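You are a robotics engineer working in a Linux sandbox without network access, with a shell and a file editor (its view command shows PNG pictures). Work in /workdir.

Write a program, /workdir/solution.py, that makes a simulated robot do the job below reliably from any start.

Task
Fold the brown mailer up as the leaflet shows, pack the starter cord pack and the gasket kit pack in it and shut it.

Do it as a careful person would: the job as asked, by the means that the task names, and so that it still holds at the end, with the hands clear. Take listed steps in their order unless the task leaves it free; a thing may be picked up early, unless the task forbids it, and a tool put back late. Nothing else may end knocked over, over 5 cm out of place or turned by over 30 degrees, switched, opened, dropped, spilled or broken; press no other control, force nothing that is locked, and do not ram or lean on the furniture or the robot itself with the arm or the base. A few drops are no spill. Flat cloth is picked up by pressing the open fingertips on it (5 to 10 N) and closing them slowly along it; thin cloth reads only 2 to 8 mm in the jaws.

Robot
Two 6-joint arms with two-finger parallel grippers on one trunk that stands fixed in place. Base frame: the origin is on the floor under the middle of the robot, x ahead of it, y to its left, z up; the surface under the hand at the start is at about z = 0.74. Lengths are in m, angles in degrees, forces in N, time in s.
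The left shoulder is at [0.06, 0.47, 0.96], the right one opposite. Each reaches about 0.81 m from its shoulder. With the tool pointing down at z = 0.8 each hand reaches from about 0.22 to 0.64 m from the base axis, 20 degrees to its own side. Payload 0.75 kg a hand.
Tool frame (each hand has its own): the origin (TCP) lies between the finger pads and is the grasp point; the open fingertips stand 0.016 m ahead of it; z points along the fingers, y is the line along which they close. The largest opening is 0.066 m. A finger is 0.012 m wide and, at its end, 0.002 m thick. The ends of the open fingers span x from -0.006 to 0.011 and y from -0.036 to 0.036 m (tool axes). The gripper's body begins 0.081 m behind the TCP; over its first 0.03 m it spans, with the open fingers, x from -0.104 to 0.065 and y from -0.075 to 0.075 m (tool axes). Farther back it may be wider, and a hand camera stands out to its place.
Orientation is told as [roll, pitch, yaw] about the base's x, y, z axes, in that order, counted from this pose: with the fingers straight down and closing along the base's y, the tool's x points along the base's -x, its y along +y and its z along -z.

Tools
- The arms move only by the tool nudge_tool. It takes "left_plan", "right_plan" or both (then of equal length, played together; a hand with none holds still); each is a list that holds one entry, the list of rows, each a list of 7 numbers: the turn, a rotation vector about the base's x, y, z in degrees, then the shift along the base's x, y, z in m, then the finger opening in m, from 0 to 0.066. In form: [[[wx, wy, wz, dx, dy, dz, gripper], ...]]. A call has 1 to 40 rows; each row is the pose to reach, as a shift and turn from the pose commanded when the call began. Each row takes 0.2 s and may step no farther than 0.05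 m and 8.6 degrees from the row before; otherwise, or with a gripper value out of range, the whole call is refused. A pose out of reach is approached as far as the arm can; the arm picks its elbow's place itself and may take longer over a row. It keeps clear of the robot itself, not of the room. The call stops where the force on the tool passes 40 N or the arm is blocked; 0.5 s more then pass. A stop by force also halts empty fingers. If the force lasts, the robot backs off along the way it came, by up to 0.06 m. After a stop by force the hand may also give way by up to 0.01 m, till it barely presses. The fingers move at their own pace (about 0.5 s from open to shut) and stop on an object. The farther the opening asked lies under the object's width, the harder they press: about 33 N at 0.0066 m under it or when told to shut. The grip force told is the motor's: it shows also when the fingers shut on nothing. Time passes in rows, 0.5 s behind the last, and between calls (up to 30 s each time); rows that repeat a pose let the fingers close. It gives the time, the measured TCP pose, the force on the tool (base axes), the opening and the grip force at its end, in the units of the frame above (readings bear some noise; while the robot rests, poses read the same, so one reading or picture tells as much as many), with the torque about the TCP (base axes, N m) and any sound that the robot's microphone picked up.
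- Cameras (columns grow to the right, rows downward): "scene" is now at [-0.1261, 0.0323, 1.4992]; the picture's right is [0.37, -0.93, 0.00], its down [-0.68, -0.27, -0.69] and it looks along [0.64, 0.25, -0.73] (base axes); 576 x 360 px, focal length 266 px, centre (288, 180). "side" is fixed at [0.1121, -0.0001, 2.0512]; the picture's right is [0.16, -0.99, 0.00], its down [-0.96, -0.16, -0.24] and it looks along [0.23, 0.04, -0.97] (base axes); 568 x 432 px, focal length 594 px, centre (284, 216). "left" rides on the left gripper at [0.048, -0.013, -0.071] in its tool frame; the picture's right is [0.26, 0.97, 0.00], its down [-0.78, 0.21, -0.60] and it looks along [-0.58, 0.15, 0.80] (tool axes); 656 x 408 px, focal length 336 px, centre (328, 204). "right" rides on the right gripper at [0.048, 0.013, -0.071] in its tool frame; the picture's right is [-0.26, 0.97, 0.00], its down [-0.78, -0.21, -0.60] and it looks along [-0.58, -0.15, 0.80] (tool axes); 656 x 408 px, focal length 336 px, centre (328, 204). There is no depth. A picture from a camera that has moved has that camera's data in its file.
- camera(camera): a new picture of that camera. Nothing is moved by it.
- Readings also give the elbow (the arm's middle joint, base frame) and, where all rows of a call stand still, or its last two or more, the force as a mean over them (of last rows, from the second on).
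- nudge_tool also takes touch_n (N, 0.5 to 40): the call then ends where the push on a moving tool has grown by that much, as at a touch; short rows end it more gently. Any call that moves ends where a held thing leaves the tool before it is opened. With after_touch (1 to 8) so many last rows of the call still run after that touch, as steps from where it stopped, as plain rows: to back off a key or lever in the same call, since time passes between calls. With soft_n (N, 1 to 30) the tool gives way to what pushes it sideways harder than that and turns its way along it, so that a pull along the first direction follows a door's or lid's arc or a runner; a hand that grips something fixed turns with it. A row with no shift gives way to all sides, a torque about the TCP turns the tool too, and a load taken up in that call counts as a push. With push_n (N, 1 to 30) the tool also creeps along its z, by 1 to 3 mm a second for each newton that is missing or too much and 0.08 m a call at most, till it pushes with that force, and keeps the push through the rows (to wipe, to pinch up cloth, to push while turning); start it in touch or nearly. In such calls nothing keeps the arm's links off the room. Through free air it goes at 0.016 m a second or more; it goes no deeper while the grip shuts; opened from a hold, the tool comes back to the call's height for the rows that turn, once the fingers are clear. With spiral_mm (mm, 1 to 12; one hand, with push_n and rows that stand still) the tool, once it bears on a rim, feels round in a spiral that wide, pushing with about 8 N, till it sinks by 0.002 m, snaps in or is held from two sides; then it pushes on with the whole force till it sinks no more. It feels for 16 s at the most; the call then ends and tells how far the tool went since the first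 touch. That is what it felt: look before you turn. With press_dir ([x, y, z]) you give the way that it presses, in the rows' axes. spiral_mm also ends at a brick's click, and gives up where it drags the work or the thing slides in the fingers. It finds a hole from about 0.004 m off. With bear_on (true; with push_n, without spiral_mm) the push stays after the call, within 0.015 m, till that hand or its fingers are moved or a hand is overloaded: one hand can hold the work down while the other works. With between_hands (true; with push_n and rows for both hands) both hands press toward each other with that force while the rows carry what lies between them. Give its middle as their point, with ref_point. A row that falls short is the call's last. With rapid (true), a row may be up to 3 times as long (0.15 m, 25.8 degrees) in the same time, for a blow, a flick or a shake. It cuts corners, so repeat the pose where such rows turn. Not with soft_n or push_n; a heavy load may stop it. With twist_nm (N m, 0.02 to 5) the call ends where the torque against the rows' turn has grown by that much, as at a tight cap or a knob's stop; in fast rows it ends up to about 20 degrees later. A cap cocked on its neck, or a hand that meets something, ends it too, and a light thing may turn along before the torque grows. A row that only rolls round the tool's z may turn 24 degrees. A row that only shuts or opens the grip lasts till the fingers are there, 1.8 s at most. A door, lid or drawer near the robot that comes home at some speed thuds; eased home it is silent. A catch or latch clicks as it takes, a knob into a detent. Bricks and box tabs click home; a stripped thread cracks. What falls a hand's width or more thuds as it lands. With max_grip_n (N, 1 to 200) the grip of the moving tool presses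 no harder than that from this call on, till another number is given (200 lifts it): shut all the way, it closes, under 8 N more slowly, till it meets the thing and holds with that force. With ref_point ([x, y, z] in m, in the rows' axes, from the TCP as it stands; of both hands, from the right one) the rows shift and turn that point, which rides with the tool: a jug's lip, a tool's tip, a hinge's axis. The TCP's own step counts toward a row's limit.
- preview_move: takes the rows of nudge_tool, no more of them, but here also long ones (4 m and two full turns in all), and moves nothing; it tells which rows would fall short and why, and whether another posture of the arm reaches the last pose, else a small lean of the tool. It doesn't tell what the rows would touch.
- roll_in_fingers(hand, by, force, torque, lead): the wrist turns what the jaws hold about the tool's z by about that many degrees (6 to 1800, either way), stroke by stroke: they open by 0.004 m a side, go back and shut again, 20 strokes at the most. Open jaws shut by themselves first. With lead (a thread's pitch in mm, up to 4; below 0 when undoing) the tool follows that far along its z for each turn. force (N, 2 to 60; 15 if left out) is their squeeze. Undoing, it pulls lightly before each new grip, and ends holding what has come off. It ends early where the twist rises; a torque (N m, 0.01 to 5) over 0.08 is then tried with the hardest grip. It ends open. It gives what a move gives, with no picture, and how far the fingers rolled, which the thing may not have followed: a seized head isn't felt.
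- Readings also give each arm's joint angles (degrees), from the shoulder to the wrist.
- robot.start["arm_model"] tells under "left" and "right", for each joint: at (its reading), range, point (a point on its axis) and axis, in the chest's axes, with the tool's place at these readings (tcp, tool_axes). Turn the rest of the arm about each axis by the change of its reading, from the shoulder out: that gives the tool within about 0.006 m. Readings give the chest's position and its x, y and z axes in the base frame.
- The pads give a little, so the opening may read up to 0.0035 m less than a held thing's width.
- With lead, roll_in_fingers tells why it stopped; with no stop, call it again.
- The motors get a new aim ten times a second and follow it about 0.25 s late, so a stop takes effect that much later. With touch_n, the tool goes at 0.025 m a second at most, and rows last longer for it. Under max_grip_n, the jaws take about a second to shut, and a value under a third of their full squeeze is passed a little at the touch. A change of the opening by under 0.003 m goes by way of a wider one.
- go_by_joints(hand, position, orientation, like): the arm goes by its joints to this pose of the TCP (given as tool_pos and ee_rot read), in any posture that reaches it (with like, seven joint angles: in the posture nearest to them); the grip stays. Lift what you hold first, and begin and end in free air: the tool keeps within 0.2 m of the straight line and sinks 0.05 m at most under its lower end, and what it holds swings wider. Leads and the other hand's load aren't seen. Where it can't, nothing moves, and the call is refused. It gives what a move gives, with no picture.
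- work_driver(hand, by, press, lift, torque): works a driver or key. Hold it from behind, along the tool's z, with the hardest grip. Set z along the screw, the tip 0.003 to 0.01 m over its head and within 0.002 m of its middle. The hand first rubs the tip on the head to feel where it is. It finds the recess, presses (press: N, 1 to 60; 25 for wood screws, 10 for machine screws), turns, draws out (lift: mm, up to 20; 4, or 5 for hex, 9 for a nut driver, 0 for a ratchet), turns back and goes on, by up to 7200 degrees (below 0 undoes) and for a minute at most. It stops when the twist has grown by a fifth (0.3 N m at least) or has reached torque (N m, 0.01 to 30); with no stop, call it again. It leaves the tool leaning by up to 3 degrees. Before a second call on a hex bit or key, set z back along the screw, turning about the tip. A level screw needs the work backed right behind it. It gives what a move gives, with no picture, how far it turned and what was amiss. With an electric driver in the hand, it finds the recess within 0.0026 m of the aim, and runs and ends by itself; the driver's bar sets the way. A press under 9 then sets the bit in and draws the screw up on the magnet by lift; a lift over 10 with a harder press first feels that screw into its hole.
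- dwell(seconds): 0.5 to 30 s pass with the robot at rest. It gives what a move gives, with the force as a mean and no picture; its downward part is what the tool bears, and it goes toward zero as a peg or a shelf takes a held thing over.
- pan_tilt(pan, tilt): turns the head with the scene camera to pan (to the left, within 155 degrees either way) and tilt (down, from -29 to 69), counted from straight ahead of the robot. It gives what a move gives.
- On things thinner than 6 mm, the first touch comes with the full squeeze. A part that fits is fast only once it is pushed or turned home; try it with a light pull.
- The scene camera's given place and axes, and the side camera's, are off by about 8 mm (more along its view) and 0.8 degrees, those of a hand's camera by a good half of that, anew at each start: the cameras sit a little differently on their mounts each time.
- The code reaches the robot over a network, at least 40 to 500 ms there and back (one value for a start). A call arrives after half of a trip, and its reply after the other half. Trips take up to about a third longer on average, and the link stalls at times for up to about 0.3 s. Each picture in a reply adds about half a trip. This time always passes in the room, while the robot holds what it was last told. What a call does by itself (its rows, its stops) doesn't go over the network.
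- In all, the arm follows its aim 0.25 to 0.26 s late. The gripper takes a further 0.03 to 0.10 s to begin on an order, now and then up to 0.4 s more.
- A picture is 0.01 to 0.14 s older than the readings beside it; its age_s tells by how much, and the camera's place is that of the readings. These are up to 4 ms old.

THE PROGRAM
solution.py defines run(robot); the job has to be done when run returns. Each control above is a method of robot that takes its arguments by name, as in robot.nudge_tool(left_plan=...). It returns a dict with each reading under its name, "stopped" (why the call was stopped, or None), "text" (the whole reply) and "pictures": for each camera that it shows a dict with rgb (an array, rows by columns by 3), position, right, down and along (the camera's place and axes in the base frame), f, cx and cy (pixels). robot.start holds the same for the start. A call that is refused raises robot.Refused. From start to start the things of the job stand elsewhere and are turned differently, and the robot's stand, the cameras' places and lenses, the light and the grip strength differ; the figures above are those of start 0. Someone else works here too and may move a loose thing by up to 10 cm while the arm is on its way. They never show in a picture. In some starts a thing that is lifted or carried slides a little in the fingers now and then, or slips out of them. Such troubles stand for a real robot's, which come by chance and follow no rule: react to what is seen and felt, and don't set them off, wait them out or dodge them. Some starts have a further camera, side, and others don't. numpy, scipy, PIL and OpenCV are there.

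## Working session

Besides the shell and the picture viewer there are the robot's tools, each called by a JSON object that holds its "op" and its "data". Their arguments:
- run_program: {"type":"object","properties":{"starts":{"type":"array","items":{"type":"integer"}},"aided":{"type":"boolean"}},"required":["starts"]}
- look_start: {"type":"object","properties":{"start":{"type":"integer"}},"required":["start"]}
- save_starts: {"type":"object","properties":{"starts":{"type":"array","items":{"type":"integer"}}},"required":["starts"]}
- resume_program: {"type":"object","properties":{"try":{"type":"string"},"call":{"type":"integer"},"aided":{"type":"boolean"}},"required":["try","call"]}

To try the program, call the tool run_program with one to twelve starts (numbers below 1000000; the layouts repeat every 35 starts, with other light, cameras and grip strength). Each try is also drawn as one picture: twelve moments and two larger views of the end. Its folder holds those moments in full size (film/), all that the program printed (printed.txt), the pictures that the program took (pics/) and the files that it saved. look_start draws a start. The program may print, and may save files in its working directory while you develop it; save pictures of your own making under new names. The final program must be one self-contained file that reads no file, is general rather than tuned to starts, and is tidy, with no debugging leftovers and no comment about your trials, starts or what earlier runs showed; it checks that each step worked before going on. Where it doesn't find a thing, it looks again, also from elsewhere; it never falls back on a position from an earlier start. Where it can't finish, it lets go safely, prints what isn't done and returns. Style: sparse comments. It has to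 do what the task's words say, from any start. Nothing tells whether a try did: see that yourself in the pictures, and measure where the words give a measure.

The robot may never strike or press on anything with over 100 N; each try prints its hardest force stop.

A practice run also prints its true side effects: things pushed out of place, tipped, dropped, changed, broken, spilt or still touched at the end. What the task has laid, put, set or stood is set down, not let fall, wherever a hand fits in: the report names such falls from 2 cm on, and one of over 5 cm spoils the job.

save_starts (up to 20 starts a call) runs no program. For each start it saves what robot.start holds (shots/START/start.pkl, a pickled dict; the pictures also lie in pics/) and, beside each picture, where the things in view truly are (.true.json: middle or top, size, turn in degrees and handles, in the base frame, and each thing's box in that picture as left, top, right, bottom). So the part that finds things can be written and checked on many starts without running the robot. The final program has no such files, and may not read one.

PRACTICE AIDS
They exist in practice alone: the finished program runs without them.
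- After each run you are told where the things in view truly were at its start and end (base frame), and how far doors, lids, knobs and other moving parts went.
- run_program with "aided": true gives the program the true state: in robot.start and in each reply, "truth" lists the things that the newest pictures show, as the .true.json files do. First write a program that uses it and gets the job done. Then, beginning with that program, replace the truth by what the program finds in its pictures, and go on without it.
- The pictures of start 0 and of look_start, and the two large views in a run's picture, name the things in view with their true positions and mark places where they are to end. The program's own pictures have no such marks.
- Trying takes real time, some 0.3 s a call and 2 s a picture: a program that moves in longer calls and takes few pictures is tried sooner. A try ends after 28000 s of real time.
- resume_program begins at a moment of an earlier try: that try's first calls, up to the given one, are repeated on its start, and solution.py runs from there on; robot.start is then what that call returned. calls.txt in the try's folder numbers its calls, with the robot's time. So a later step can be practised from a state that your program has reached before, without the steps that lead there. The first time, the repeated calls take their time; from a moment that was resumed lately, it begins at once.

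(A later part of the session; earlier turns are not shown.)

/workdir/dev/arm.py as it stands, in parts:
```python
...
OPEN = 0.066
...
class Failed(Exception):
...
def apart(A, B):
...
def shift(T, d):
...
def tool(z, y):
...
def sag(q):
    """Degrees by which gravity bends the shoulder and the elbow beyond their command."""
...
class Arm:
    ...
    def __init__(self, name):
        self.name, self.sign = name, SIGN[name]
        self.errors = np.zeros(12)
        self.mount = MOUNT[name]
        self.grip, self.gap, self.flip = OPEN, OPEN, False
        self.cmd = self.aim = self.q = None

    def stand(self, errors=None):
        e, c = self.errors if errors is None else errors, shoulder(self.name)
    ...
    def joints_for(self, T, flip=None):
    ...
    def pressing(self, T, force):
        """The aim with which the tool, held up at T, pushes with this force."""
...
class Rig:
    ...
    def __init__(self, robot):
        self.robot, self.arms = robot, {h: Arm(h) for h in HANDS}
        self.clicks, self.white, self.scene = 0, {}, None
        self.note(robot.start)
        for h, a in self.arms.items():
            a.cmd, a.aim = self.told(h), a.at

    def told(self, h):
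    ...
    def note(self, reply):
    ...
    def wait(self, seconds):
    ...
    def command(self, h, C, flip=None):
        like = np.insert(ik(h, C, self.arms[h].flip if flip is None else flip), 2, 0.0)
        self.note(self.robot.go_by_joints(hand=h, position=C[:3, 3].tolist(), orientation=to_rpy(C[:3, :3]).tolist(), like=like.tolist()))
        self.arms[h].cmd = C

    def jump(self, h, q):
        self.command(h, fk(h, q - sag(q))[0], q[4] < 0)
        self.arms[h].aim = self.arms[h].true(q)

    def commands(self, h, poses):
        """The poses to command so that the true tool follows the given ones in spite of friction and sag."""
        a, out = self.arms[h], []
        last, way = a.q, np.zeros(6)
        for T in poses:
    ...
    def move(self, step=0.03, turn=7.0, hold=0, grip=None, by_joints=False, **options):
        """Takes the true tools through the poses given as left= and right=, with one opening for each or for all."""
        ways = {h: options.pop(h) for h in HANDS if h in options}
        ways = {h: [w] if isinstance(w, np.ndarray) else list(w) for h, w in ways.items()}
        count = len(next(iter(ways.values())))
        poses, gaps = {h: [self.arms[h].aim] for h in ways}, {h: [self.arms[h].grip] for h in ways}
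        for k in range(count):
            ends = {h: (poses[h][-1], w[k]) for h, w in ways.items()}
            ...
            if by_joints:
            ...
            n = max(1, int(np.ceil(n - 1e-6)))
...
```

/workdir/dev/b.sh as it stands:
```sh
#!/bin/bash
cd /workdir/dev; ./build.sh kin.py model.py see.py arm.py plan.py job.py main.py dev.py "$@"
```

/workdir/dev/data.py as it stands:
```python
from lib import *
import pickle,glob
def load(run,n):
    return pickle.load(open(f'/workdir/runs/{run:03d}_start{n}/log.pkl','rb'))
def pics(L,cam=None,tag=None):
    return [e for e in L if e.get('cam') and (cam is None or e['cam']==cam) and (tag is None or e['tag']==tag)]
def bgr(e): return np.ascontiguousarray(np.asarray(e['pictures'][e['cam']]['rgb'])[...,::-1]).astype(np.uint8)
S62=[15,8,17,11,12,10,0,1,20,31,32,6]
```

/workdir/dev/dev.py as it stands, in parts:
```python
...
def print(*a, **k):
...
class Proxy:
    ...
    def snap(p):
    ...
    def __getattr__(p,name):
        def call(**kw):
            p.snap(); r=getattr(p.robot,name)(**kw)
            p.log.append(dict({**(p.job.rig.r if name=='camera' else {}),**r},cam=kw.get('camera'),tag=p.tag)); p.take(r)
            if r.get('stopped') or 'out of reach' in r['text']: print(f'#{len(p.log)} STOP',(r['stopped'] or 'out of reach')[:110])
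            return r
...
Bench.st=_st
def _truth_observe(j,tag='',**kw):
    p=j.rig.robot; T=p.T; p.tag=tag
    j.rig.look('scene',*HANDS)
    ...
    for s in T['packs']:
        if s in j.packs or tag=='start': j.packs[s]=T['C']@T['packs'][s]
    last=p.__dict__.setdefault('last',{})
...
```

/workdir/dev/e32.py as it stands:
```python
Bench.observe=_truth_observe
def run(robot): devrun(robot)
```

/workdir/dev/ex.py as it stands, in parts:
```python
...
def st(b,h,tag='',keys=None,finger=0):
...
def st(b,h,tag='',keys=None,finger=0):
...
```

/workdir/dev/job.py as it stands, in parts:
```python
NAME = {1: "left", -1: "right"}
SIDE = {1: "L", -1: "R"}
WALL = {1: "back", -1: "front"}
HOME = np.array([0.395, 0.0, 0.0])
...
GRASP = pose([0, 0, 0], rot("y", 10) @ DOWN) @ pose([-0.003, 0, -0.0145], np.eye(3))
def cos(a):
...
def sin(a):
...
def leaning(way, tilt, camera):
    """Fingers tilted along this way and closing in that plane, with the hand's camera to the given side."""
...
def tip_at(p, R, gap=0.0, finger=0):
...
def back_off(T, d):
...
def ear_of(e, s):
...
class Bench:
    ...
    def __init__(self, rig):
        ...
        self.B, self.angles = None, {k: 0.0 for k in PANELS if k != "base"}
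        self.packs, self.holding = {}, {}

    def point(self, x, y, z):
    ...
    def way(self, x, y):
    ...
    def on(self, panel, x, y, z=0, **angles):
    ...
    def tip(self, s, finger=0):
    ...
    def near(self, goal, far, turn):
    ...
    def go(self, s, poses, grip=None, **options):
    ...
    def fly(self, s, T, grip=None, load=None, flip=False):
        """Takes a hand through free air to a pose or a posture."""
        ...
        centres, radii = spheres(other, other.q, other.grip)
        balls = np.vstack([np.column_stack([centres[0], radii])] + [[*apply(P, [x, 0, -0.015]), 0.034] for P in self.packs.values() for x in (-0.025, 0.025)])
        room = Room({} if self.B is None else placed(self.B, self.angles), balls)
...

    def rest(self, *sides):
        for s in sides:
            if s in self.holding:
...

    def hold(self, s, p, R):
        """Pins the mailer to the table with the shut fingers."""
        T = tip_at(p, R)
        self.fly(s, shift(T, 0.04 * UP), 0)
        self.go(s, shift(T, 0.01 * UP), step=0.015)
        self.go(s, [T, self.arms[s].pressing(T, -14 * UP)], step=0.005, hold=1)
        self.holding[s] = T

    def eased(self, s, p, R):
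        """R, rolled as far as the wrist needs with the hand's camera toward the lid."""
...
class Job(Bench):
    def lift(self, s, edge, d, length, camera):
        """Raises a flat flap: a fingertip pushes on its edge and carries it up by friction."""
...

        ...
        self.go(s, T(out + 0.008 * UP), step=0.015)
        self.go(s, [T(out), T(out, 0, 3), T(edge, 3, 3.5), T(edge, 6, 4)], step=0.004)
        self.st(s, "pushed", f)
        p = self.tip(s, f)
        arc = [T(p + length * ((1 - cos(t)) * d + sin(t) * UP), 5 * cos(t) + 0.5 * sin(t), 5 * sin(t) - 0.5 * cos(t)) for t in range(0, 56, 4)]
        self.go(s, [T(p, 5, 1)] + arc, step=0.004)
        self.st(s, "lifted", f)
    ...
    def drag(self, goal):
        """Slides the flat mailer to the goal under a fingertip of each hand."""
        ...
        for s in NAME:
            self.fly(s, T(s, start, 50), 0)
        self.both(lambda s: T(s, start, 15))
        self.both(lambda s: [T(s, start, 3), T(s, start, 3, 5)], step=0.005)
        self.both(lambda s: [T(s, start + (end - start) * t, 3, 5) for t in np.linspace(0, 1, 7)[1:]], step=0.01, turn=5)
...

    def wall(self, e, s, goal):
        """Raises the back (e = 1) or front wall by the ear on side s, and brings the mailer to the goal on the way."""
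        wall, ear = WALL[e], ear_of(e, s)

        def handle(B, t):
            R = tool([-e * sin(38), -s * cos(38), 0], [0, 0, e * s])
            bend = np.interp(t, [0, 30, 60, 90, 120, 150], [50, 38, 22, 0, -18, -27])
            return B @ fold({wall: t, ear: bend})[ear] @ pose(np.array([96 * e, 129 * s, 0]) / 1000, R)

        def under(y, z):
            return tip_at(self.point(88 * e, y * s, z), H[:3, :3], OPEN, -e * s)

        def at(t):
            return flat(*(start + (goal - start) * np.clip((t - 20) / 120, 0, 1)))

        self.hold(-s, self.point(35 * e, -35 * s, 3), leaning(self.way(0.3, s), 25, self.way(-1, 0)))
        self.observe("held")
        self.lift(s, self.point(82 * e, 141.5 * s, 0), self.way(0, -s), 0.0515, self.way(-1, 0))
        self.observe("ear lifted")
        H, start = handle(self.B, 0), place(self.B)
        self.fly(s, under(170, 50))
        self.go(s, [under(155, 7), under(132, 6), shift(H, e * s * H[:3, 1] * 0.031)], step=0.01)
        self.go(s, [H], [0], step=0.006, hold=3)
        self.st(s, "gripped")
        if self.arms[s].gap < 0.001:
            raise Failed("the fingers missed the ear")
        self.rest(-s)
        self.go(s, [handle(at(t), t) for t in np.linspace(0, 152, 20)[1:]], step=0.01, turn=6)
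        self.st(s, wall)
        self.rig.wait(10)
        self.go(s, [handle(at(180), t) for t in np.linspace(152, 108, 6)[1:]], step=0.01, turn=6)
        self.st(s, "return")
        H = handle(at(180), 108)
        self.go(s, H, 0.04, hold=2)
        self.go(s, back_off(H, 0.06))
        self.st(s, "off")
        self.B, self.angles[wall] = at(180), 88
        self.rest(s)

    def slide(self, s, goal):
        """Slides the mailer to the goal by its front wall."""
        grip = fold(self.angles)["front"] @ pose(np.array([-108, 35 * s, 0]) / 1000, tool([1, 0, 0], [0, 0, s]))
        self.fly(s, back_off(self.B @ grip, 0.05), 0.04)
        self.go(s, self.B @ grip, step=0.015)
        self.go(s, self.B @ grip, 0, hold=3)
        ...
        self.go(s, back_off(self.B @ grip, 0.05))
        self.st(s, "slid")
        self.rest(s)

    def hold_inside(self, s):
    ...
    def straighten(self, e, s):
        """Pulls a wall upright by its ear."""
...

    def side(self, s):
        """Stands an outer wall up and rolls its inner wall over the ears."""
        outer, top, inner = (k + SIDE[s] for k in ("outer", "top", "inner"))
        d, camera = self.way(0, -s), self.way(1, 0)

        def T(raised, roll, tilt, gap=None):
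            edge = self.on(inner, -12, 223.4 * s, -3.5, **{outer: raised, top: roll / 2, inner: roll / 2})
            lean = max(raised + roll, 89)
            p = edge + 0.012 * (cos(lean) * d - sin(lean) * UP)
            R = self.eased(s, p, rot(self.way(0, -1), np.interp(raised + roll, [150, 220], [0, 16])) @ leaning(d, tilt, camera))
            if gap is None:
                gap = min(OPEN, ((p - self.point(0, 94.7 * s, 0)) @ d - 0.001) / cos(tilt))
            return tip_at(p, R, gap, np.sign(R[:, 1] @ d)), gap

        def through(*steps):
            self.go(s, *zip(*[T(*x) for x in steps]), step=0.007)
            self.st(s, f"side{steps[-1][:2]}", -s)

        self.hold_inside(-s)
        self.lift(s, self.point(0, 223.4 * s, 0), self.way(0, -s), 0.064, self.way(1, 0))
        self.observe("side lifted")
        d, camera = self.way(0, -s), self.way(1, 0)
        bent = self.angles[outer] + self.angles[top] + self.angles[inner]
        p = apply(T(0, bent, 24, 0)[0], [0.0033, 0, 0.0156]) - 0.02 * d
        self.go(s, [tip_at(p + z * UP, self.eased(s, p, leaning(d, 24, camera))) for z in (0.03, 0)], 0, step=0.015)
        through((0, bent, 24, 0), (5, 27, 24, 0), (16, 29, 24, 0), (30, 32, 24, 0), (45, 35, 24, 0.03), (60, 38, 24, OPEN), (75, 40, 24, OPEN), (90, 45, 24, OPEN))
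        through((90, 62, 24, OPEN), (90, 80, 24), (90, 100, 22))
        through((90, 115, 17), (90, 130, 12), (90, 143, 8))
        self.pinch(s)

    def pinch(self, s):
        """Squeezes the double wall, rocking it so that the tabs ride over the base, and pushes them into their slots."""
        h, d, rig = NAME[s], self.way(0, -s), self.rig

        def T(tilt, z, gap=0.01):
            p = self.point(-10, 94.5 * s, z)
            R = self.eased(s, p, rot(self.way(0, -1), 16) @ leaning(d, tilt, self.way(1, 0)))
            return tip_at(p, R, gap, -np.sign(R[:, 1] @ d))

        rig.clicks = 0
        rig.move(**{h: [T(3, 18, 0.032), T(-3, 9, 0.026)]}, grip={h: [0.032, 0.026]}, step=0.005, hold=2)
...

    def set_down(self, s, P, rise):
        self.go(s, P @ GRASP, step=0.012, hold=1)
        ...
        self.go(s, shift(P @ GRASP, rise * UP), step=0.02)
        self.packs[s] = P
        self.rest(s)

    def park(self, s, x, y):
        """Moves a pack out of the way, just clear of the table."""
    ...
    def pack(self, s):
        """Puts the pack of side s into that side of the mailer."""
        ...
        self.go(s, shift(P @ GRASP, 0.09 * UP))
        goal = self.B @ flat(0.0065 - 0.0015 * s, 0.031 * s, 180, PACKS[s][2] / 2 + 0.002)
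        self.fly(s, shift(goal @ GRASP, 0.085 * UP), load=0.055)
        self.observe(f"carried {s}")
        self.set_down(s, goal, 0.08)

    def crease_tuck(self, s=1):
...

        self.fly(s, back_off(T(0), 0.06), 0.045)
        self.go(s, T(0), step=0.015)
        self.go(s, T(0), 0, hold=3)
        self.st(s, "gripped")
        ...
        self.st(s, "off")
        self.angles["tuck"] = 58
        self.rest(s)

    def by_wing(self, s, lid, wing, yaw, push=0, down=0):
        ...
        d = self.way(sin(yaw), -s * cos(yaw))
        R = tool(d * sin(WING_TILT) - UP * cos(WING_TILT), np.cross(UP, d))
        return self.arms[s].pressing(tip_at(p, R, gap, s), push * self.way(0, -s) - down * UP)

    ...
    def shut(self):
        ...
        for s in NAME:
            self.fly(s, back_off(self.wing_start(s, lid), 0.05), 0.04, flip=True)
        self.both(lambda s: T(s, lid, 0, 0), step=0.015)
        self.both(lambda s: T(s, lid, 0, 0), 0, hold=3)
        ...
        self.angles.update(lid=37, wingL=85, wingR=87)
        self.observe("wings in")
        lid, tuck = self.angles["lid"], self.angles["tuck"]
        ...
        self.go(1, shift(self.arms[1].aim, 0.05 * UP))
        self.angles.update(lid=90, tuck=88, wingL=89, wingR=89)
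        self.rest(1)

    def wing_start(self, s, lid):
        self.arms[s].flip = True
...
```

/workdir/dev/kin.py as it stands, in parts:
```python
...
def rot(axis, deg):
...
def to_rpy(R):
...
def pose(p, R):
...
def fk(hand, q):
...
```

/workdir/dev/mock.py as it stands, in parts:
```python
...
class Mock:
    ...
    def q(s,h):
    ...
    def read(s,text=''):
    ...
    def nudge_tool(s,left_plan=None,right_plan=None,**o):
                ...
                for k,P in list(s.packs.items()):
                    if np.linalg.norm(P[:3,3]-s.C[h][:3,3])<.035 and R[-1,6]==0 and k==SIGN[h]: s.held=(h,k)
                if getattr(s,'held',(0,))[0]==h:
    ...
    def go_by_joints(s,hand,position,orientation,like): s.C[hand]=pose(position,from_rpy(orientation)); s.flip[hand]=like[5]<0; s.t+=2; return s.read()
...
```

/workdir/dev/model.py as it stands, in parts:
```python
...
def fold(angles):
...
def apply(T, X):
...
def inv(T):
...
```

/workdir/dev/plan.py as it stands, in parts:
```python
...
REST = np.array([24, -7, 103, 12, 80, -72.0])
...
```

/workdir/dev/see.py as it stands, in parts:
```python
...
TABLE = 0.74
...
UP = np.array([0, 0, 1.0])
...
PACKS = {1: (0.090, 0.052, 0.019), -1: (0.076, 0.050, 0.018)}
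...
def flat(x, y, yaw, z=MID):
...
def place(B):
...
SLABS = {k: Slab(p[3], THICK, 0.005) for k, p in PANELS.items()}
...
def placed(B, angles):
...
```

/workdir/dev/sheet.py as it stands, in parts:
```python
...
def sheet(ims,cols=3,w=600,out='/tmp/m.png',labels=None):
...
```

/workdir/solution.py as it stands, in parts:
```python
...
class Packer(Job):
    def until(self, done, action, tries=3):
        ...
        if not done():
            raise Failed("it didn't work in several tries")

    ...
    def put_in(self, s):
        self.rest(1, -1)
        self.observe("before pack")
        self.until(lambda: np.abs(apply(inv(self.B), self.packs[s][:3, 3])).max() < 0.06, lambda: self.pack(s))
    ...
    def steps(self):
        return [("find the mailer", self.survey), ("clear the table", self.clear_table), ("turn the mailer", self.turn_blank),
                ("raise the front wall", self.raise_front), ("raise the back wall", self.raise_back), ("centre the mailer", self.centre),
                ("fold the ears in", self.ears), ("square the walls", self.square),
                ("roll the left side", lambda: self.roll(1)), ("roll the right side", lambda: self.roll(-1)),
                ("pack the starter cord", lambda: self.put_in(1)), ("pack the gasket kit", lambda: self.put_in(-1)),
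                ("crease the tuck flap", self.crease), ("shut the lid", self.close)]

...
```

```bash
cd /workdir/runs; sed -n '/== .* 1 clear/,/== .* 6 fold/p' 064_start8/out.txt | cut -c1-170; grep -hE "pushed|lifted" 064_start1[05]/out.txt | head -14 | cut -c1-150; grep -A8 "3 raise" 064_start1/out.txt | cut -c1-260
```

```text
== #69 1 clear the table t=146
#73 OBS start (354,7,39) 
#78 OBS over pack 1 (354,7,39) 
#80 gripped l tip (341,147,11) push (0,-0,-3) F13 g0 box(0,-0,-0)  
#83 down l tip (346,225,8) push (0,-0,-1) F9 g0 box(0,-0,-0)  
#91 OBS after (354,7,39) 
#96 OBS over pack 1 (354,7,39) 
#98 gripped l tip (395,119,10) push (0,-0,-2) F18 g50 box(0,-0,-0)  
#101 down l tip (345,226,10) push (2,-2,-5) F8 g50 box(0,-0,-0)  
#109 OBS after (354,7,39) 
#114 OBS over pack -1 (354,7,39) 
#116 gripped r tip (-161,-242,9) push (-0,0,-1) F8 g48 box(0,-0,-0)  
#119 down r tip (-55,-343,10) push (-0,-0,-2) F5 g48 box(0,-0,-0)  
#127 OBS after (354,7,39) 
== #127 2 turn the mailer t=248
#141 OBS after (339,17,35) 
== #141 3 raise the front wall t=281
#148 OBS held (339,18,35) 
#151 pushed r tip (-83,-142,-1) push (-1,6,-2) F22 g66 box(1,2,0)  
#152 lifted r tip (-83,-123,40) push (0,4,-4) F7 g66 box(1,2,0) fearR=50 
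#157 OBS ear lifted (338,20,35) fearR=21
#160 gripped r tip (-89,-107,22) push (2,2,-3) F13 g2 box(1,2,0) fearR=49 front=2 
#164 front r tip (-28,-114,35) push (-1,1,-5) F20 g2 box(8,1,-1) t3 back=3 fearL=-8 fearR=-24 front=142 
#166 return r tip (-49,-115,33) push (-0,-0,1) F14 g2 box(10,-2,-5) t2 back=-0 fearR=-7 front=107 outerR=2 
#168 off r tip (-47,-161,69) push (-0,-1,2) F6 g40 box(10,-2,-5) fearR=-4 front=86 
#174 OBS after (347,24,30) 
== #174 4 raise the back wall t=366
#181 OBS held (346,23,30) 
#184 pushed l tip (81,139,-0) push (0,-4,-3) F17 g66 box(-0,-2,0)  
#185 lifted l tip (80,115,40) push (0,-0,-1) F10 g66 box(-1,-3,-1)  
#190 OBS ear lifted (347,20,29) 
#193 gripped l tip (88,107,21) push (0,-1,-1) F4 g0 box(0,-0,0)  
Trying again: the fingers missed the ear
#205 OBS after (347,20,29) 
#212 OBS held (347,19,29) 
#215 pushed l tip (82,140,-0) push (-0,-5,-3) F19 g66 box(-1,-2,0)  
#216 lifted l tip (81,117,39) push (0,-0,-1) F11 g66 box(-0,-2,-1) bearL=9 
#221 OBS ear lifted (348,17,28) 
#224 gripped l tip (90,105,22) push (-0,0,-1) F5 g2 box(0,-1,-0) back=2 bearL=50 
#228 back l tip (102,45,32) push (1,-6,-7) F10 g2 box(26,-48,-23) t2 back=142 bearL=-21 bearR=-8 
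#230 return l tip (118,43,34) push (0,-1,-1) F11 g2 box(15,-28,-35) t2 back=106 bearL=3 front=84 
#232 off l tip (130,88,68) push (-1,4,5) F11 g40 box(12,-26,-34) back=85 
#238 OBS after (371,0,-6) 
== #238 5 centre the mailer t=524
#241 gripped r tip (-59,-38,38) push (-0,-0,-0) F5 g2 box(0,0,-0)  
#244 slid r tip (-66,-39,84) push (-0,-0,2) F7 g30 box(-2,-1,-1)  
#250 OBS after (393,-1,-1) 
== #250 6 fold the ears in t=542
#113 pushed r tip (-84,-140,-2) push (-0,5,-1) F14 g66 box(-0,1,-0)  
#114 lifted r tip (-84,-121,39) push (0,4,-4) F7 g66 box(0,2,-0) fearR=51 
#119 OBS ear lifted (336,36,31) fearR=21
#146 pushed l tip (82,139,-1) push (-0,-4,-1) F11 g66 box(-1,-3,0)  
#147 lifted l tip (83,118,37) push (-1,-1,1) F13 g66 box(-0,-4,0) bearL=53 
#152 OBS ear lifted (344,18,33) bearL=23
#265 pushed l tip (-1,223,-1) push (-1,-5,-2) F15 g66 box(0,-1,0)  
#266 lifted l tip (-0,198,47) push (-1,-2,-1) F6 g66 box(1,-1,0) innerL=39 topL=16 
#271 OBS side lifted (391,-1,-0) innerL=15 topL=2
#279 pushed l tip (-8,94,14) push (3,-4,-10) F14 g9 box(-1,-1,1)  
#282 pushed l tip (-10,95,14) push (4,-4,-11) F19 g9 box(-2,-0,1)  
#285 pushed l tip (-9,95,12) push (3,-4,-8) F16 g9 box(-2,-0,1)  
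#288 pushed l tip (-10,96,12) push (3,-4,-9) F26 g9 box(-3,1,2)  
#109 pushed l tip (-82,142,-0) push (-1,-6,-3) F13 g66 box(-0,-1,-0)  
== #119 3 raise the front wall t=200
#121 STOP out of reach
Trying again: the right hand was stopped
#131 OBS after (329,-26,-35) 
#133 STOP out of reach
Trying again: the right hand was stopped
#143 OBS after (329,-26,-35) 
#145 STOP out of reach
Trying again: the right hand was stopped
```

```bash
cd /workdir/dev; cat lib.py; cat > t56.py <<'E'
from data import *; from sheet import sheet
import sys
L=load(int(sys.argv[1]),int(sys.argv[2]))
obs=[i for i,e in enumerate(L) if 'before' in e]
print([(i+1,L[i]['tag']) for i in obs])
ims=[];lab=[]
for c in map(int,sys.argv[3:]):
    for e in L[c-3:c]: ims.append(bgr(e)); lab.append(f"{c} {e['tag']} {e['cam']}")
sheet(ims,3,600,labels=lab)
E
python3 t56.py 64 8 157 174 250 354
```

```text
import sys,os
os.chdir('/workdir/dev')
for _f in ('kin.py','model.py','see.py','arm.py','plan.py'): exec(open(_f).read())
np.set_printoptions(suppress=True,linewidth=200)
[(73, 'start'), (78, 'over pack 1'), (91, 'after'), (96, 'over pack 1'), (109, 'after'), (114, 'over pack -1'), (127, 'after'), (141, 'after'), (148, 'held'), (157, 'ear lifted'), (174, 'after'), (181, 'held'), (190, 'ear lifted'), (205, 'after'), (212, 'held'), (221, 'ear lifted'), (238, 'after'), (250, 'after'), (257, 'held inside'), (268, 'after'), (278, 'after'), (289, 'held inside'), (300, 'after'), (310, 'after'), (321, 'after'), (331, 'after'), (340, 'side lifted'), (354, 'after'), (364, 'held inside'), (373, 'side lifted')]
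```

View /tmp/m.png

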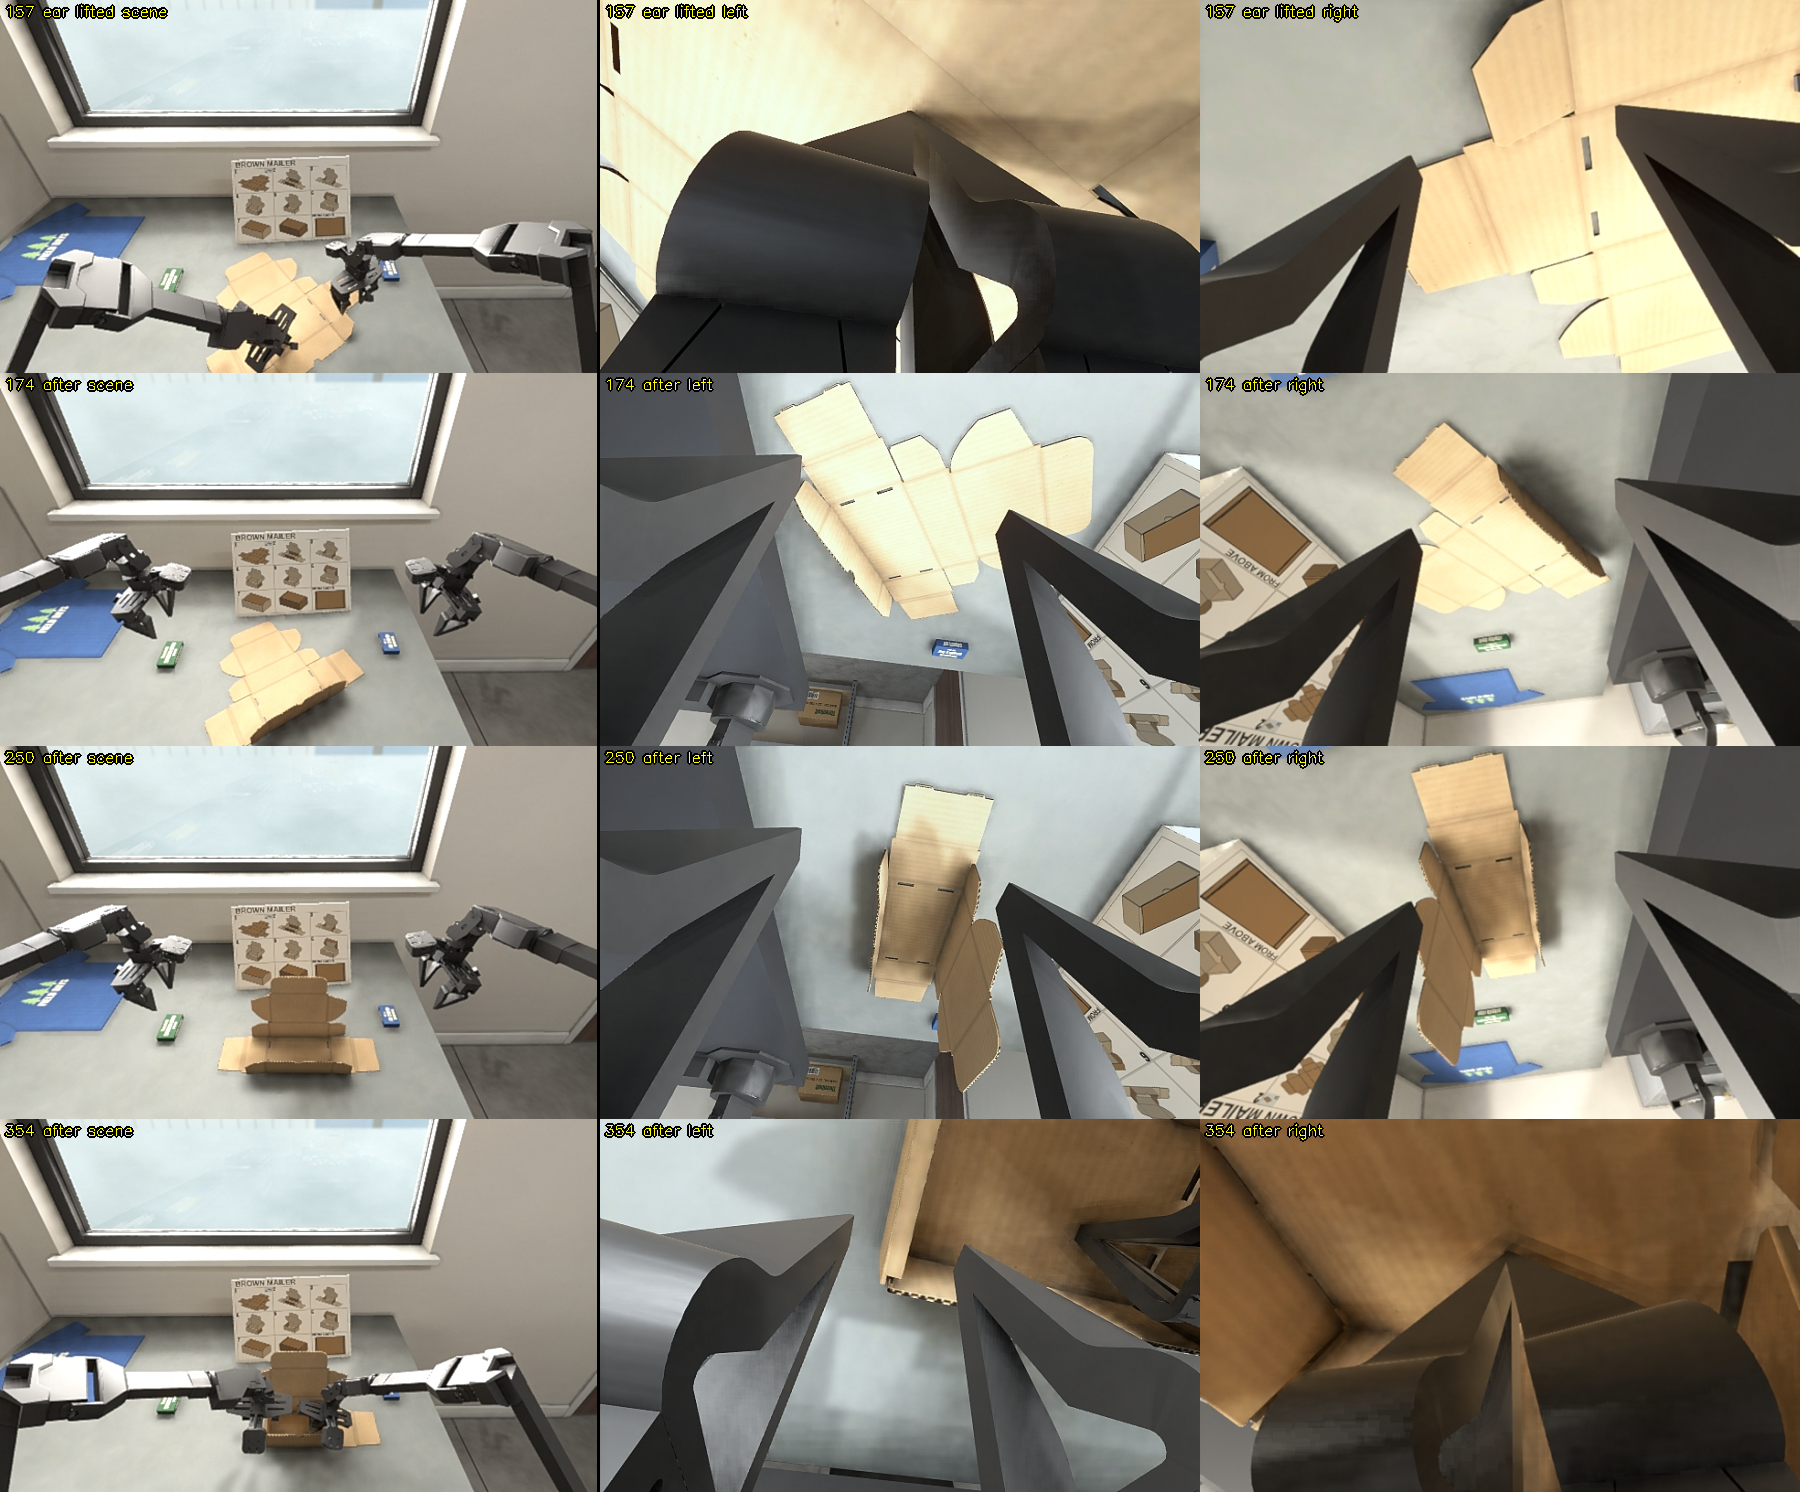

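```bash
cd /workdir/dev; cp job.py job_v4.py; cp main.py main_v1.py
python3 - <<'E'
import re
s=open('arm.py').read()
s=s.replace('''        self.cmd = self.aim = self.q = None
''','''        self.cmd = self.aim = self.q = None
        self.unsure = True
''')
s=s.replace('''        self.note(self.robot.go_by_joints(hand=h, position=C[:3, 3].tolist(), orientation=to_rpy(C[:3, :3]).tolist(), like=like.tolist()))
        self.arms[h].cmd = C

    def jump(self, h, q):
        self.command(h, fk(h, q - sag(q))[0], q[4] < 0)
''','''        try:
            self.note(self.robot.go_by_joints(hand=h, position=C[:3, 3].tolist(), orientation=to_rpy(C[:3, :3]).tolist(), like=like.tolist()))
        except self.robot.Refused:
            return False
        self.arms[h].cmd, self.arms[h].unsure = C, False
        return True

    def jump(self, h, q):
        if not self.command(h, fk(h, q - sag(q))[0], q[4] < 0):
            raise Failed(f"the {h} arm found no way")
''')
s=s.replace('''        count = len(next(iter(ways.values())))
''','''        for h in ways:
            if self.arms[h].unsure:
                self.command(h, self.arms[h].cmd)
        count = len(next(iter(ways.values())))
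''')
s=s.replace('''            for h, a in self.arms.items():
                self.command(h, a.cmd)
        return stopped''','''            for h, a in self.arms.items():
                a.unsure = not self.command(h, a.cmd)
        return stopped''')
s=s.replace("        self.unsure = True\n","        self.unsure = False\n")
open('arm.py','w').write(s)

s=open('job.py').read()
s=s.replace('''    def rest(self, *sides):
        for s in sides:''','''    def confirm(self):
        """Makes sure, just before a touch, that the mailer is still where it was."""
        before = place(self.B)
        self.observe("confirm")
        if not self.near(before, 0.008, 3):
            raise Failed("the mailer has been moved")

    def rest(self, *sides):
        for s in sides:''')
s=s.replace('''        self.fly(s, shift(T, 0.04 * UP), 0)
        self.go(s, shift(T, 0.01 * UP), step=0.015)''','''        self.fly(s, shift(T, 0.04 * UP), 0)
        self.confirm()
        self.go(s, shift(T, 0.01 * UP), step=0.015)''')
s=s.replace('''    def lift(self, s, edge, d, length, camera):''','''    def lift(self, s, edge, d, length, camera, force):''')
s=s.replace('''T(edge, 3, 3.5), T(edge, 6, 4)], step=0.004)''','''T(edge, 3, 3.5), T(edge, force + 1, 4)], step=0.004)''')
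s=s.replace('''5 * cos(t) + 0.5 * sin(t), 5 * sin(t) - 0.5 * cos(t)) for t in range(0, 56, 4)]
        self.go(s, [T(p, 5, 1)] + arc, step=0.004)''','''force * cos(t) + 0.5 * sin(t), 5 * sin(t) - 0.5 * cos(t)) for t in range(0, 56, 4)]
        self.go(s, [T(p, force, 1)] + arc, step=0.004)''')
s=s.replace('''            self.fly(s, T(s, start, 50), 0)
        self.both''','''            self.fly(s, T(s, start, 50), 0)
        self.confirm()
        self.both''')
a=s.index('    def wall(self'); b=s.index('    def slide(self')
s=s[:a]+'''    def wall(self, e, s, goal):
        """Raises the back (e = 1) or front wall by the ear on side s, and brings the mailer to the goal on the way."""
        wall, ear, arm = WALL[e], ear_of(e, s), self.arms[s]

        def handle(B, t, bend=None):
            R = tool([-e * sin(38), -s * cos(38), 0], [0, 0, e * s])
            bend = np.interp(t, [0, 30, 60, 90, 120, 150], [50, 38, 22, 0, -18, -27]) if bend is None else bend
            return B @ fold({wall: t, ear: bend})[ear] @ pose(np.array([96 * e, 129 * s, 0]) / 1000, R)

        def under(y, z):
            return tip_at(self.point(88 * e, y * s, z), H[:3, :3], OPEN, -e * s)

        def at(t):
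            return flat(*(start + (goal - start) * np.clip((t - first - 20) / max(120 - first, 20), 0, 1)))

        first = self.angles[wall] if self.angles[wall] > 15 else 0
        if first:
            H = handle(self.B, first, max(self.angles[ear], np.interp(first, [15, 60], [35, -10])))
            self.fly(s, back_off(H, 0.06), 0.05)
            self.confirm()
            self.go(s, H, step=0.015)
        else:
            if -s not in self.holding:
                self.hold(-s, self.point(30 * e, -35 * s, 3), leaning(self.way(0.15 + 0.15 * e, s), 25, self.way(-1, 0)))
                self.observe("held")
            if self.angles[ear] < 14:
                self.lift(s, self.point(82 * e, 141.5 * s, 0), self.way(0, -s), 0.0515, self.way(-1, 0), 7)
                self.observe("ear lifted", ear)
                if self.angles[ear] < 8:
                    raise Failed("the ear stayed flat")
            H = handle(self.B, 0)
            self.fly(s, under(170, 50), OPEN)
            self.go(s, [under(155, 7), under(132, 6), shift(H, e * s * H[:3, 1] * 0.031)], step=0.01)
        start = place(self.B)
        self.go(s, [H], [0], step=0.006, hold=3)
        self.st(s, "gripped")
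        if arm.gap < 0.001:
            raise Failed("the fingers missed the ear")
        self.rest(-s)
        self.go(s, [handle(at(t), t) for t in np.arange(152, first, -8)[::-1]], step=0.01, turn=6)
        self.st(s, wall)
        self.rig.wait(10)
        self.go(s, [handle(at(180), t) for t in np.linspace(152, 108, 6)[1:]], step=0.01, turn=6)
        self.st(s, "return")
        H = handle(at(180), 108)
        self.go(s, H, 0.04, hold=2)
        self.go(s, back_off(H, 0.06))
        self.st(s, "off")
        self.B = at(180)
        self.angles.update({wall: 86, ear: 0})

'''+s[b:]
s=s.replace('''        self.fly(s, back_off(self.B @ grip, 0.05), 0.04)
''','''        self.rest(-s)
        self.fly(s, back_off(self.B @ grip, 0.05), 0.04)
        self.confirm()
''')
s=s.replace('''        self.st(s, "slid")
        self.rest(s)
''','''        self.st(s, "slid")
''')
s=s.replace('''            self.rest(-s)
            self.hold(s, self.point(-15''','''            self.rest(-s)
            self.hold(s, self.point(-15''')
a=s.index('    def side(self'); b=s.index('    def set_down(self')
s=s[:a]+'''    def side(self, s):
        """Stands an outer wall up and rolls its inner wall over the ears."""
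        outer, top, inner = (k + SIDE[s] for k in ("outer", "top", "inner"))

        def T(raised, roll, tilt, gap=None):
            raised, roll = max(raised, self.angles[outer]), max(roll, self.angles[top] + self.angles[inner])
            edge = self.on(inner, -12, 223.4 * s, -3.5, **{outer: raised, top: roll / 2, inner: roll / 2})
            lean = max(raised + roll, 89)
            # wiping toward the free edge makes the upper of the two creases yield first
            p = edge + np.interp(raised + roll, [60, 128, 160, 233], [0.012, 0.026, 0.028, 0.008]) * (cos(lean) * d - sin(lean) * UP)
            R = self.eased(s, p, rot(self.way(0, -1), np.interp(raised + roll, [150, 220], [0, 16])) @ leaning(d, tilt, self.way(1, 0)))
            if gap is None:
                gap = min(OPEN, ((p - self.point(0, 94.7 * s, 0)) @ d - 0.001) / cos(tilt))
            return tip_at(p, R, gap, np.sign(R[:, 1] @ d)), gap

        def bent():
            return self.angles[outer] + self.angles[top] + self.angles[inner]

        self.hold_inside(-s)
        if bent() < 11:
            self.lift(s, self.point(0, 223.4 * s, 0), self.way(0, -s), 0.064, self.way(1, 0), 5)
            self.observe("side lifted", inner)
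            if bent() < 10:
                raise Failed("the side stayed flat")
        d, lean = self.way(0, -s), max(bent(), 89)
        first = shift(T(0, 0, 24, 0)[0], -0.02 * (sin(lean) * d + cos(lean) * UP))
        self.fly(s, shift(first, 0.03 * UP), 0)
        self.go(s, first, step=0.015)
        rise = [(0, 0, 0), (5, 27, 0), (16, 29, 0), (30, 32, 0), (45, 35, 0.03), (60, 38, OPEN), (75, 40, OPEN), (90, 45, OPEN)]
        self.go(s, *zip(*[T(raised, roll, 24, gap) for raised, roll, gap in rise]), step=0.007)
        self.st(s, "risen", -s)
        over = [T(90, 62, 24, OPEN), T(90, 80, 24, OPEN), T(90, 100, 22), T(90, 115, 17), T(90, 130, 12), T(90, 143, 8)]
        poses, gaps = zip(*over, (self.astride_side(s, 3, 18, 0.032), 0.032), (self.astride_side(s, -3, 11, 0.026), 0.026))
        self.rig.clicks = 0
        self.rig.move(**{NAME[s]: poses}, grip={NAME[s]: gaps}, step=0.006, hold=2)
        self.st(s, "down", -s)
        self.pinch(s)

    def astride_side(self, s, tilt, z, gap=0.01):
        p, d = self.point(-10, 94.5 * s, z), self.way(0, -s)
        R = self.eased(s, p, rot(self.way(0, -1), 16) @ leaning(d, tilt, self.way(1, 0)))
        return tip_at(p, R, gap, -np.sign(R[:, 1] @ d))

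    def pinch(self, s):
        """Squeezes the double wall, rocking it so that the tabs ride over the base, and pushes them into their slots."""
        h, rig, T = NAME[s], self.rig, partial(self.astride_side, s)
        z = (self.tip(s, -s)[2] - TABLE) * 1000
        if z > 36:
            raise Failed("the side didn't roll over")
        for _ in range(3):
            rig.move(**{h: [T(-3, z, 0.022), T(0, z, 0.016), T(4, z), T(0, z)]}, grip={h: 0}, step=0.003, turn=1.5, hold=1, max_grip_n=200)
            self.st(s, "squeezed", -s)
            rig.move(**{h: T(0, z - 1)}, grip={h: 0}, hold=5, max_grip_n=8)
            rig.move(**{h: T(0, z - 13)}, step=0.004, hold=5)
            self.st(s, "pushed", -s)
            if rig.clicks >= 2:
                break
        self.go(s, T(0, z), 0.035, hold=3, max_grip_n=200)
        self.go(s, back_off(T(0, z), 0.08))
        self.st(s, "off", -s)
        self.angles.update({"outer" + SIDE[s]: 90, "top" + SIDE[s]: 80, "inner" + SIDE[s]: 99})

    def pick(self, s):
        """Grips the pack of side s, and gives its pose."""

        def facing():
            return min((self.packs[s] @ flat(0, 0, a, 0) for a in (0, 180)), key=lambda P: abs(self.arms[s].joints_for(P @ GRASP)[5] + 20))

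        for _ in range(3):
            P = facing()
            self.fly(s, shift(P @ GRASP, 0.05 * UP), OPEN)
            self.observe(f"over pack {s}")
            if apart(P, facing())[0] < 0.01:
                break
        P = facing()
        self.go(s, [shift(P @ GRASP, 0.03 * UP), P @ GRASP], step=0.012)
        self.go(s, P @ GRASP, 0, hold=3)
        self.st(s, "gripped")
        if abs(self.arms[s].gap - PACKS[s][1]) > 0.007:
            raise Failed("the fingers missed the pack")
        self.carried = s
        return P

'''+s[b:]
s=s.replace('''        self.packs[s] = P
        self.rest(s)
''','''        self.packs[s], self.carried = P, None
''')
s=s.replace('''        self.packs, self.holding = {}, {}''','''        self.packs, self.holding, self.carried = {}, {}, None''')
s=s.replace('''0.034] for P in self.packs.values() for x in (-0.025, 0.025)])''','''0.034] for k, P in self.packs.items() if k != self.carried for x in (-0.025, 0.025)])''')
s=s.replace('''        goal = self.B @ flat(0.0065 - 0.0015 * s, 0.031 * s, 180, PACKS[s][2] / 2 + 0.002)
        self.fly(s, shift(goal @ GRASP, 0.085 * UP), load=0.055)
        self.observe(f"carried {s}")
        self.set_down(s, goal, 0.08)''','''        spot = flat(0.0065 - 0.0015 * s, 0.031 * s, 180, PACKS[s][2] / 2 + 0.002)
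        for _ in range(3):
            before = place(self.B)
            self.fly(s, shift(self.B @ spot @ GRASP, 0.085 * UP), load=0.055)
            self.observe(f"carried {s}")
            if self.near(before, 0.005, 3):
                break
        self.set_down(s, self.B @ spot, 0.08)''')
s=s.replace('''        self.fly(s, back_off(T(0), 0.06), 0.045)
''','''        self.fly(s, back_off(T(0), 0.06), 0.045)
        self.confirm()
''')
s=s.replace('''        self.angles["tuck"] = 58
        self.rest(s)
''','''        self.angles["tuck"] = 58
''')
s=s.replace('''            self.fly(s, back_off(self.wing_start(s, lid), 0.05), 0.04, flip=True)
''','''            self.fly(s, back_off(T(s, lid, 0, 0), 0.05), 0.04, flip=True)
        self.confirm()
''')
s=s.replace('''        return self.arms[s].pressing(tip_at(p, R, gap, s), push * self.way(0, -s) - down * UP)''','''        T = tip_at(p, R, gap, s)
        return self.arms[s].pressing(T, push * self.way(0, -s) - down * UP) if push or down else T''')
s=s[:s.index('    def wing_start(')].rstrip()+'\n'
s=s.replace('WING_TILT','72').replace('self.observe("wings in")','self.observe("wings in", "lid", "tuck")')
s=s.replace('''        self.angles.update(lid=90, tuck=88, wingL=89, wingR=89)
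        self.rest(1)
''','''        self.angles.update(lid=90, tuck=88, wingL=89, wingR=89)
''')
s='from functools import partial\n'+s.lstrip('\n').join(['\n',''])
open('job.py','w').write(s)

s=open('dev.py').read()
s=s.replace("def _truth_observe(j,tag='',**kw):\n    p=j.rig.robot; T=p.T; p.tag=tag","def _truth_observe(j,tag='',*doubt):\n    p=j.rig.robot; T=p.T; p.tag=tag; p.T['doubt']=doubt")
s=s.replace("        if s in j.packs or tag=='start': j.packs[s]","        if s!=j.carried: j.packs[s]")
s=s.replace("p.snap(); r=getattr(p.robot,name)(**kw)","""p.snap()
            try: r=getattr(p.robot,name)(**kw)
            except p.Refused as e: print(f'#{len(p.log)} REFUSED',name,str(e)[:100]); raise""")
open('dev.py','w').write(s)
E
cat > main.py <<'E'


class Packer(Job):
    def until(self, done, action, *creases, ready=None, tries=4):
        """Repeats an action, looking at the given creases after each try, till it has had its effect."""
        for _ in range(tries):
            if done():
                return
            if ready:
                ready()
            try:
                action()
            except Failed as trouble:
                print("Trying again:", trouble)
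                self.withdraw()
            self.rest(*(s for s in NAME if s not in self.holding))
            self.observe("after", *creases)
        if not done():
            raise Failed("it didn't work in several tries")

    def withdraw(self):
        self.carried = None
        for s, arm in self.arms.items():
            if s not in self.holding and np.abs(arm.q - REST).max() > 4:
                self.rig.move(**{arm.name: arm.aim}, grip={arm.name: min(OPEN, arm.gap + 0.025)}, hold=2, max_grip_n=200)
                self.rig.move(**{arm.name: back_off(arm.aim, 0.05)})

    def clear_table(self):
        reach = max(apply(F, SLABS[k].corners)[:, 1].max() for k, F in placed(self.B, self.angles).items())
        x, y, _ = place(self.packs[1])
        self.until(lambda: self.packs[1][1, 3] > 0.37, lambda: self.park(1, np.clip(x, 0.33, 0.48), max(0.4, reach + 0.075)))
        y = min(-0.295, self.packs[-1][1, 3])
        self.until(lambda: self.packs[-1][1, 3] < (-0.285 if self.packs[-1][0, 3] > 0.51 else -0.36), lambda: self.park(-1, 0.525, y))

    def raise_walls(self, e):
        if e < 0:
            self.m = 1 if place(self.B)[2] > 0 else -1
        m = self.m
        aslant = np.array([0.335, 0.02 * m, 35 * m])

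        def ready():
            self.clear_table()
            if e < 0:
                self.until(lambda: self.near(aslant, 0.015, 6) or self.angles["front"] > 15, lambda: self.drag(aslant))
            else:
                self.until(lambda: self.near(aslant, 0.035, 14) or self.angles["back"] > 15, lambda: self.slide(-m, aslant + [0.005, 0, 0]))

        goal = aslant + [0.005, 0, 0] if e < 0 else np.array([0.4, -0.01 * m, 9 * m])
        self.until(lambda: self.angles[WALL[e]] > 75, lambda: self.wall(e, e * m, goal), WALL[e], ear_of(e, e * m), ready=ready, tries=6)

    def centre(self):
        self.until(lambda: self.near(HOME, 0.014, 5), lambda: self.slide(-1 if self.B[1, 3] < -0.03 or self.B[1, 3] < 0.03 and self.m > 0 else 1, HOME))

    def make_room(self):
        self.clear_table()
        self.centre()

    def ears(self):
        for s in (-1, 1):
            for e in (1, -1):
                self.until(lambda: self.angles[ear_of(e, s)] > 78, lambda: self.ear(e, s), ear_of(e, s), WALL[e], ready=self.make_room)

    def square(self):
        for e in (-1, 1):
            self.until(lambda: self.angles[WALL[e]] > 83.5, lambda: self.straighten(e, 1), WALL[e], ready=self.make_room)

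    def roll(self, s):
        outer, top, inner = (k + SIDE[s] for k in ("outer", "top", "inner"))
        self.until(lambda: self.angles[outer] > 84 and self.angles[top] + self.angles[inner] > 165, lambda: self.side(s), outer, ready=self.make_room)

    def put_in(self, s):
        self.rest(1, -1)
        self.observe("before pack")
        self.until(lambda: np.abs(apply(inv(self.B), self.packs[s][:3, 3])).max() < 0.06, lambda: self.pack(s), ready=self.centre)

    def crease(self):
        self.until(lambda: self.angles["tuck"] > 45, self.crease_tuck, "tuck", ready=self.centre)

    def close(self):
        self.until(lambda: self.angles["lid"] > 85, self.shut, "lid", "tuck", "wingL", "wingR", ready=self.centre, tries=1)

    def steps(self):
        return [("find the mailer", self.survey), ("find the packs", lambda: self.observe("start")),
                ("raise the front wall", lambda: self.raise_walls(-1)), ("raise the back wall", lambda: self.raise_walls(1)),
                ("fold the ears in", self.ears), ("square the walls", self.square),
                ("roll the left side", lambda: self.roll(1)), ("roll the right side", lambda: self.roll(-1)),
                ("pack the starter cord", lambda: self.put_in(1)), ("pack the gasket kit", lambda: self.put_in(-1)),
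                ("crease the tuck flap", self.crease), ("shut the lid", self.close)]
E
cat build.sh; ./b.sh e32.py; export OMP_NUM_THREADS=1; python3 mock.py 10; grep -E "==|Trying|FAILED|DONE|STOP" /tmp/mock/out.txt; tail -5 /tmp/mock/out.txt
```

```text
#!/bin/bash
cd /workdir/dev; cat "$@" > ../solution.py; python3 -m py_compile ../solution.py
mock 132 calls 160 s sim, 15 s real
== #0 0 find the mailer t=0
== #67 1 find the packs t=98
== #71 2 raise the front wall t=99
Trying again: the fingers missed the pack
Trying again: the fingers missed the pack
Trying again: the fingers missed the pack
Trying again: the fingers missed the pack
FAILED  in devrun
  File "<string>", line 1189, in ready
  File "<string>", line 1178, in clear_table
  File "<string>", line 1166, in until
Failed: it didn't work in several tries
```

```bash
cd /workdir/dev; sed -n 1,14p /tmp/mock/out.txt | cut -c1-200
```

```text
== #0 0 find the mailer t=0
#67 calibrated 18/18 1.3 2.6 l tip (62,248,287) push (2,-2,-6) F0 g66 box(1,0,-0)  
== #67 1 find the packs t=98
#71 OBS start (329,40,10) 
== #71 2 raise the front wall t=99
#76 OBS over pack 1 (328,40,10) 
#78 gripped l tip (172,243,18) push (-1,-1,-11) F0 g2 box(0,-0,-0)  
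Trying again: the fingers missed the pack
#86 OBS after (328,39,10) 
#91 OBS over pack 1 (327,39,10) 
#93 gripped l tip (172,243,18) push (-1,-1,-11) F0 g2 box(0,0,0)  
Trying again: the fingers missed the pack
#101 OBS after (327,39,10) 
#106 OBS over pack 1 (326,39,11) 
```

```bash
cd /workdir/dev; sed -i 's/<.035 and R\[-1,6\]==0/<.048 and R[-1,6]==0/' mock.py; export OMP_NUM_THREADS=1; for y in 10 -25; do python3 mock.py $y; grep -E "==|Trying|FAILED|DONE|STOP" /tmp/mock/out.txt | tail -12; tail -4 /tmp/mock/out.txt; done
```

```text
mock 239 calls 299 s sim, 16 s real
== #0 0 find the mailer t=0
== #67 1 find the packs t=98
== #71 2 raise the front wall t=99
Trying again: the ear stayed flat
Trying again: the ear stayed flat
Trying again: the ear stayed flat
Trying again: the ear stayed flat
Trying again: the ear stayed flat
Trying again: the ear stayed flat
FAILED Traceback (most recent call last):
  File "<string>", line 1196, in raise_walls
  File "<string>", line 1166, in until
Failed: it didn't work in several tries

mock 255 calls 320 s sim, 16 s real
== #0 0 find the mailer t=0
== #67 1 find the packs t=99
== #71 2 raise the front wall t=99
Trying again: the ear stayed flat
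Trying again: the ear stayed flat
Trying again: the ear stayed flat
Trying again: the ear stayed flat
Trying again: the ear stayed flat
Trying again: the ear stayed flat
FAILED Traceback (most recent call last):
  File "<string>", line 1196, in raise_walls
  File "<string>", line 1166, in until
Failed: it didn't work in several tries
```

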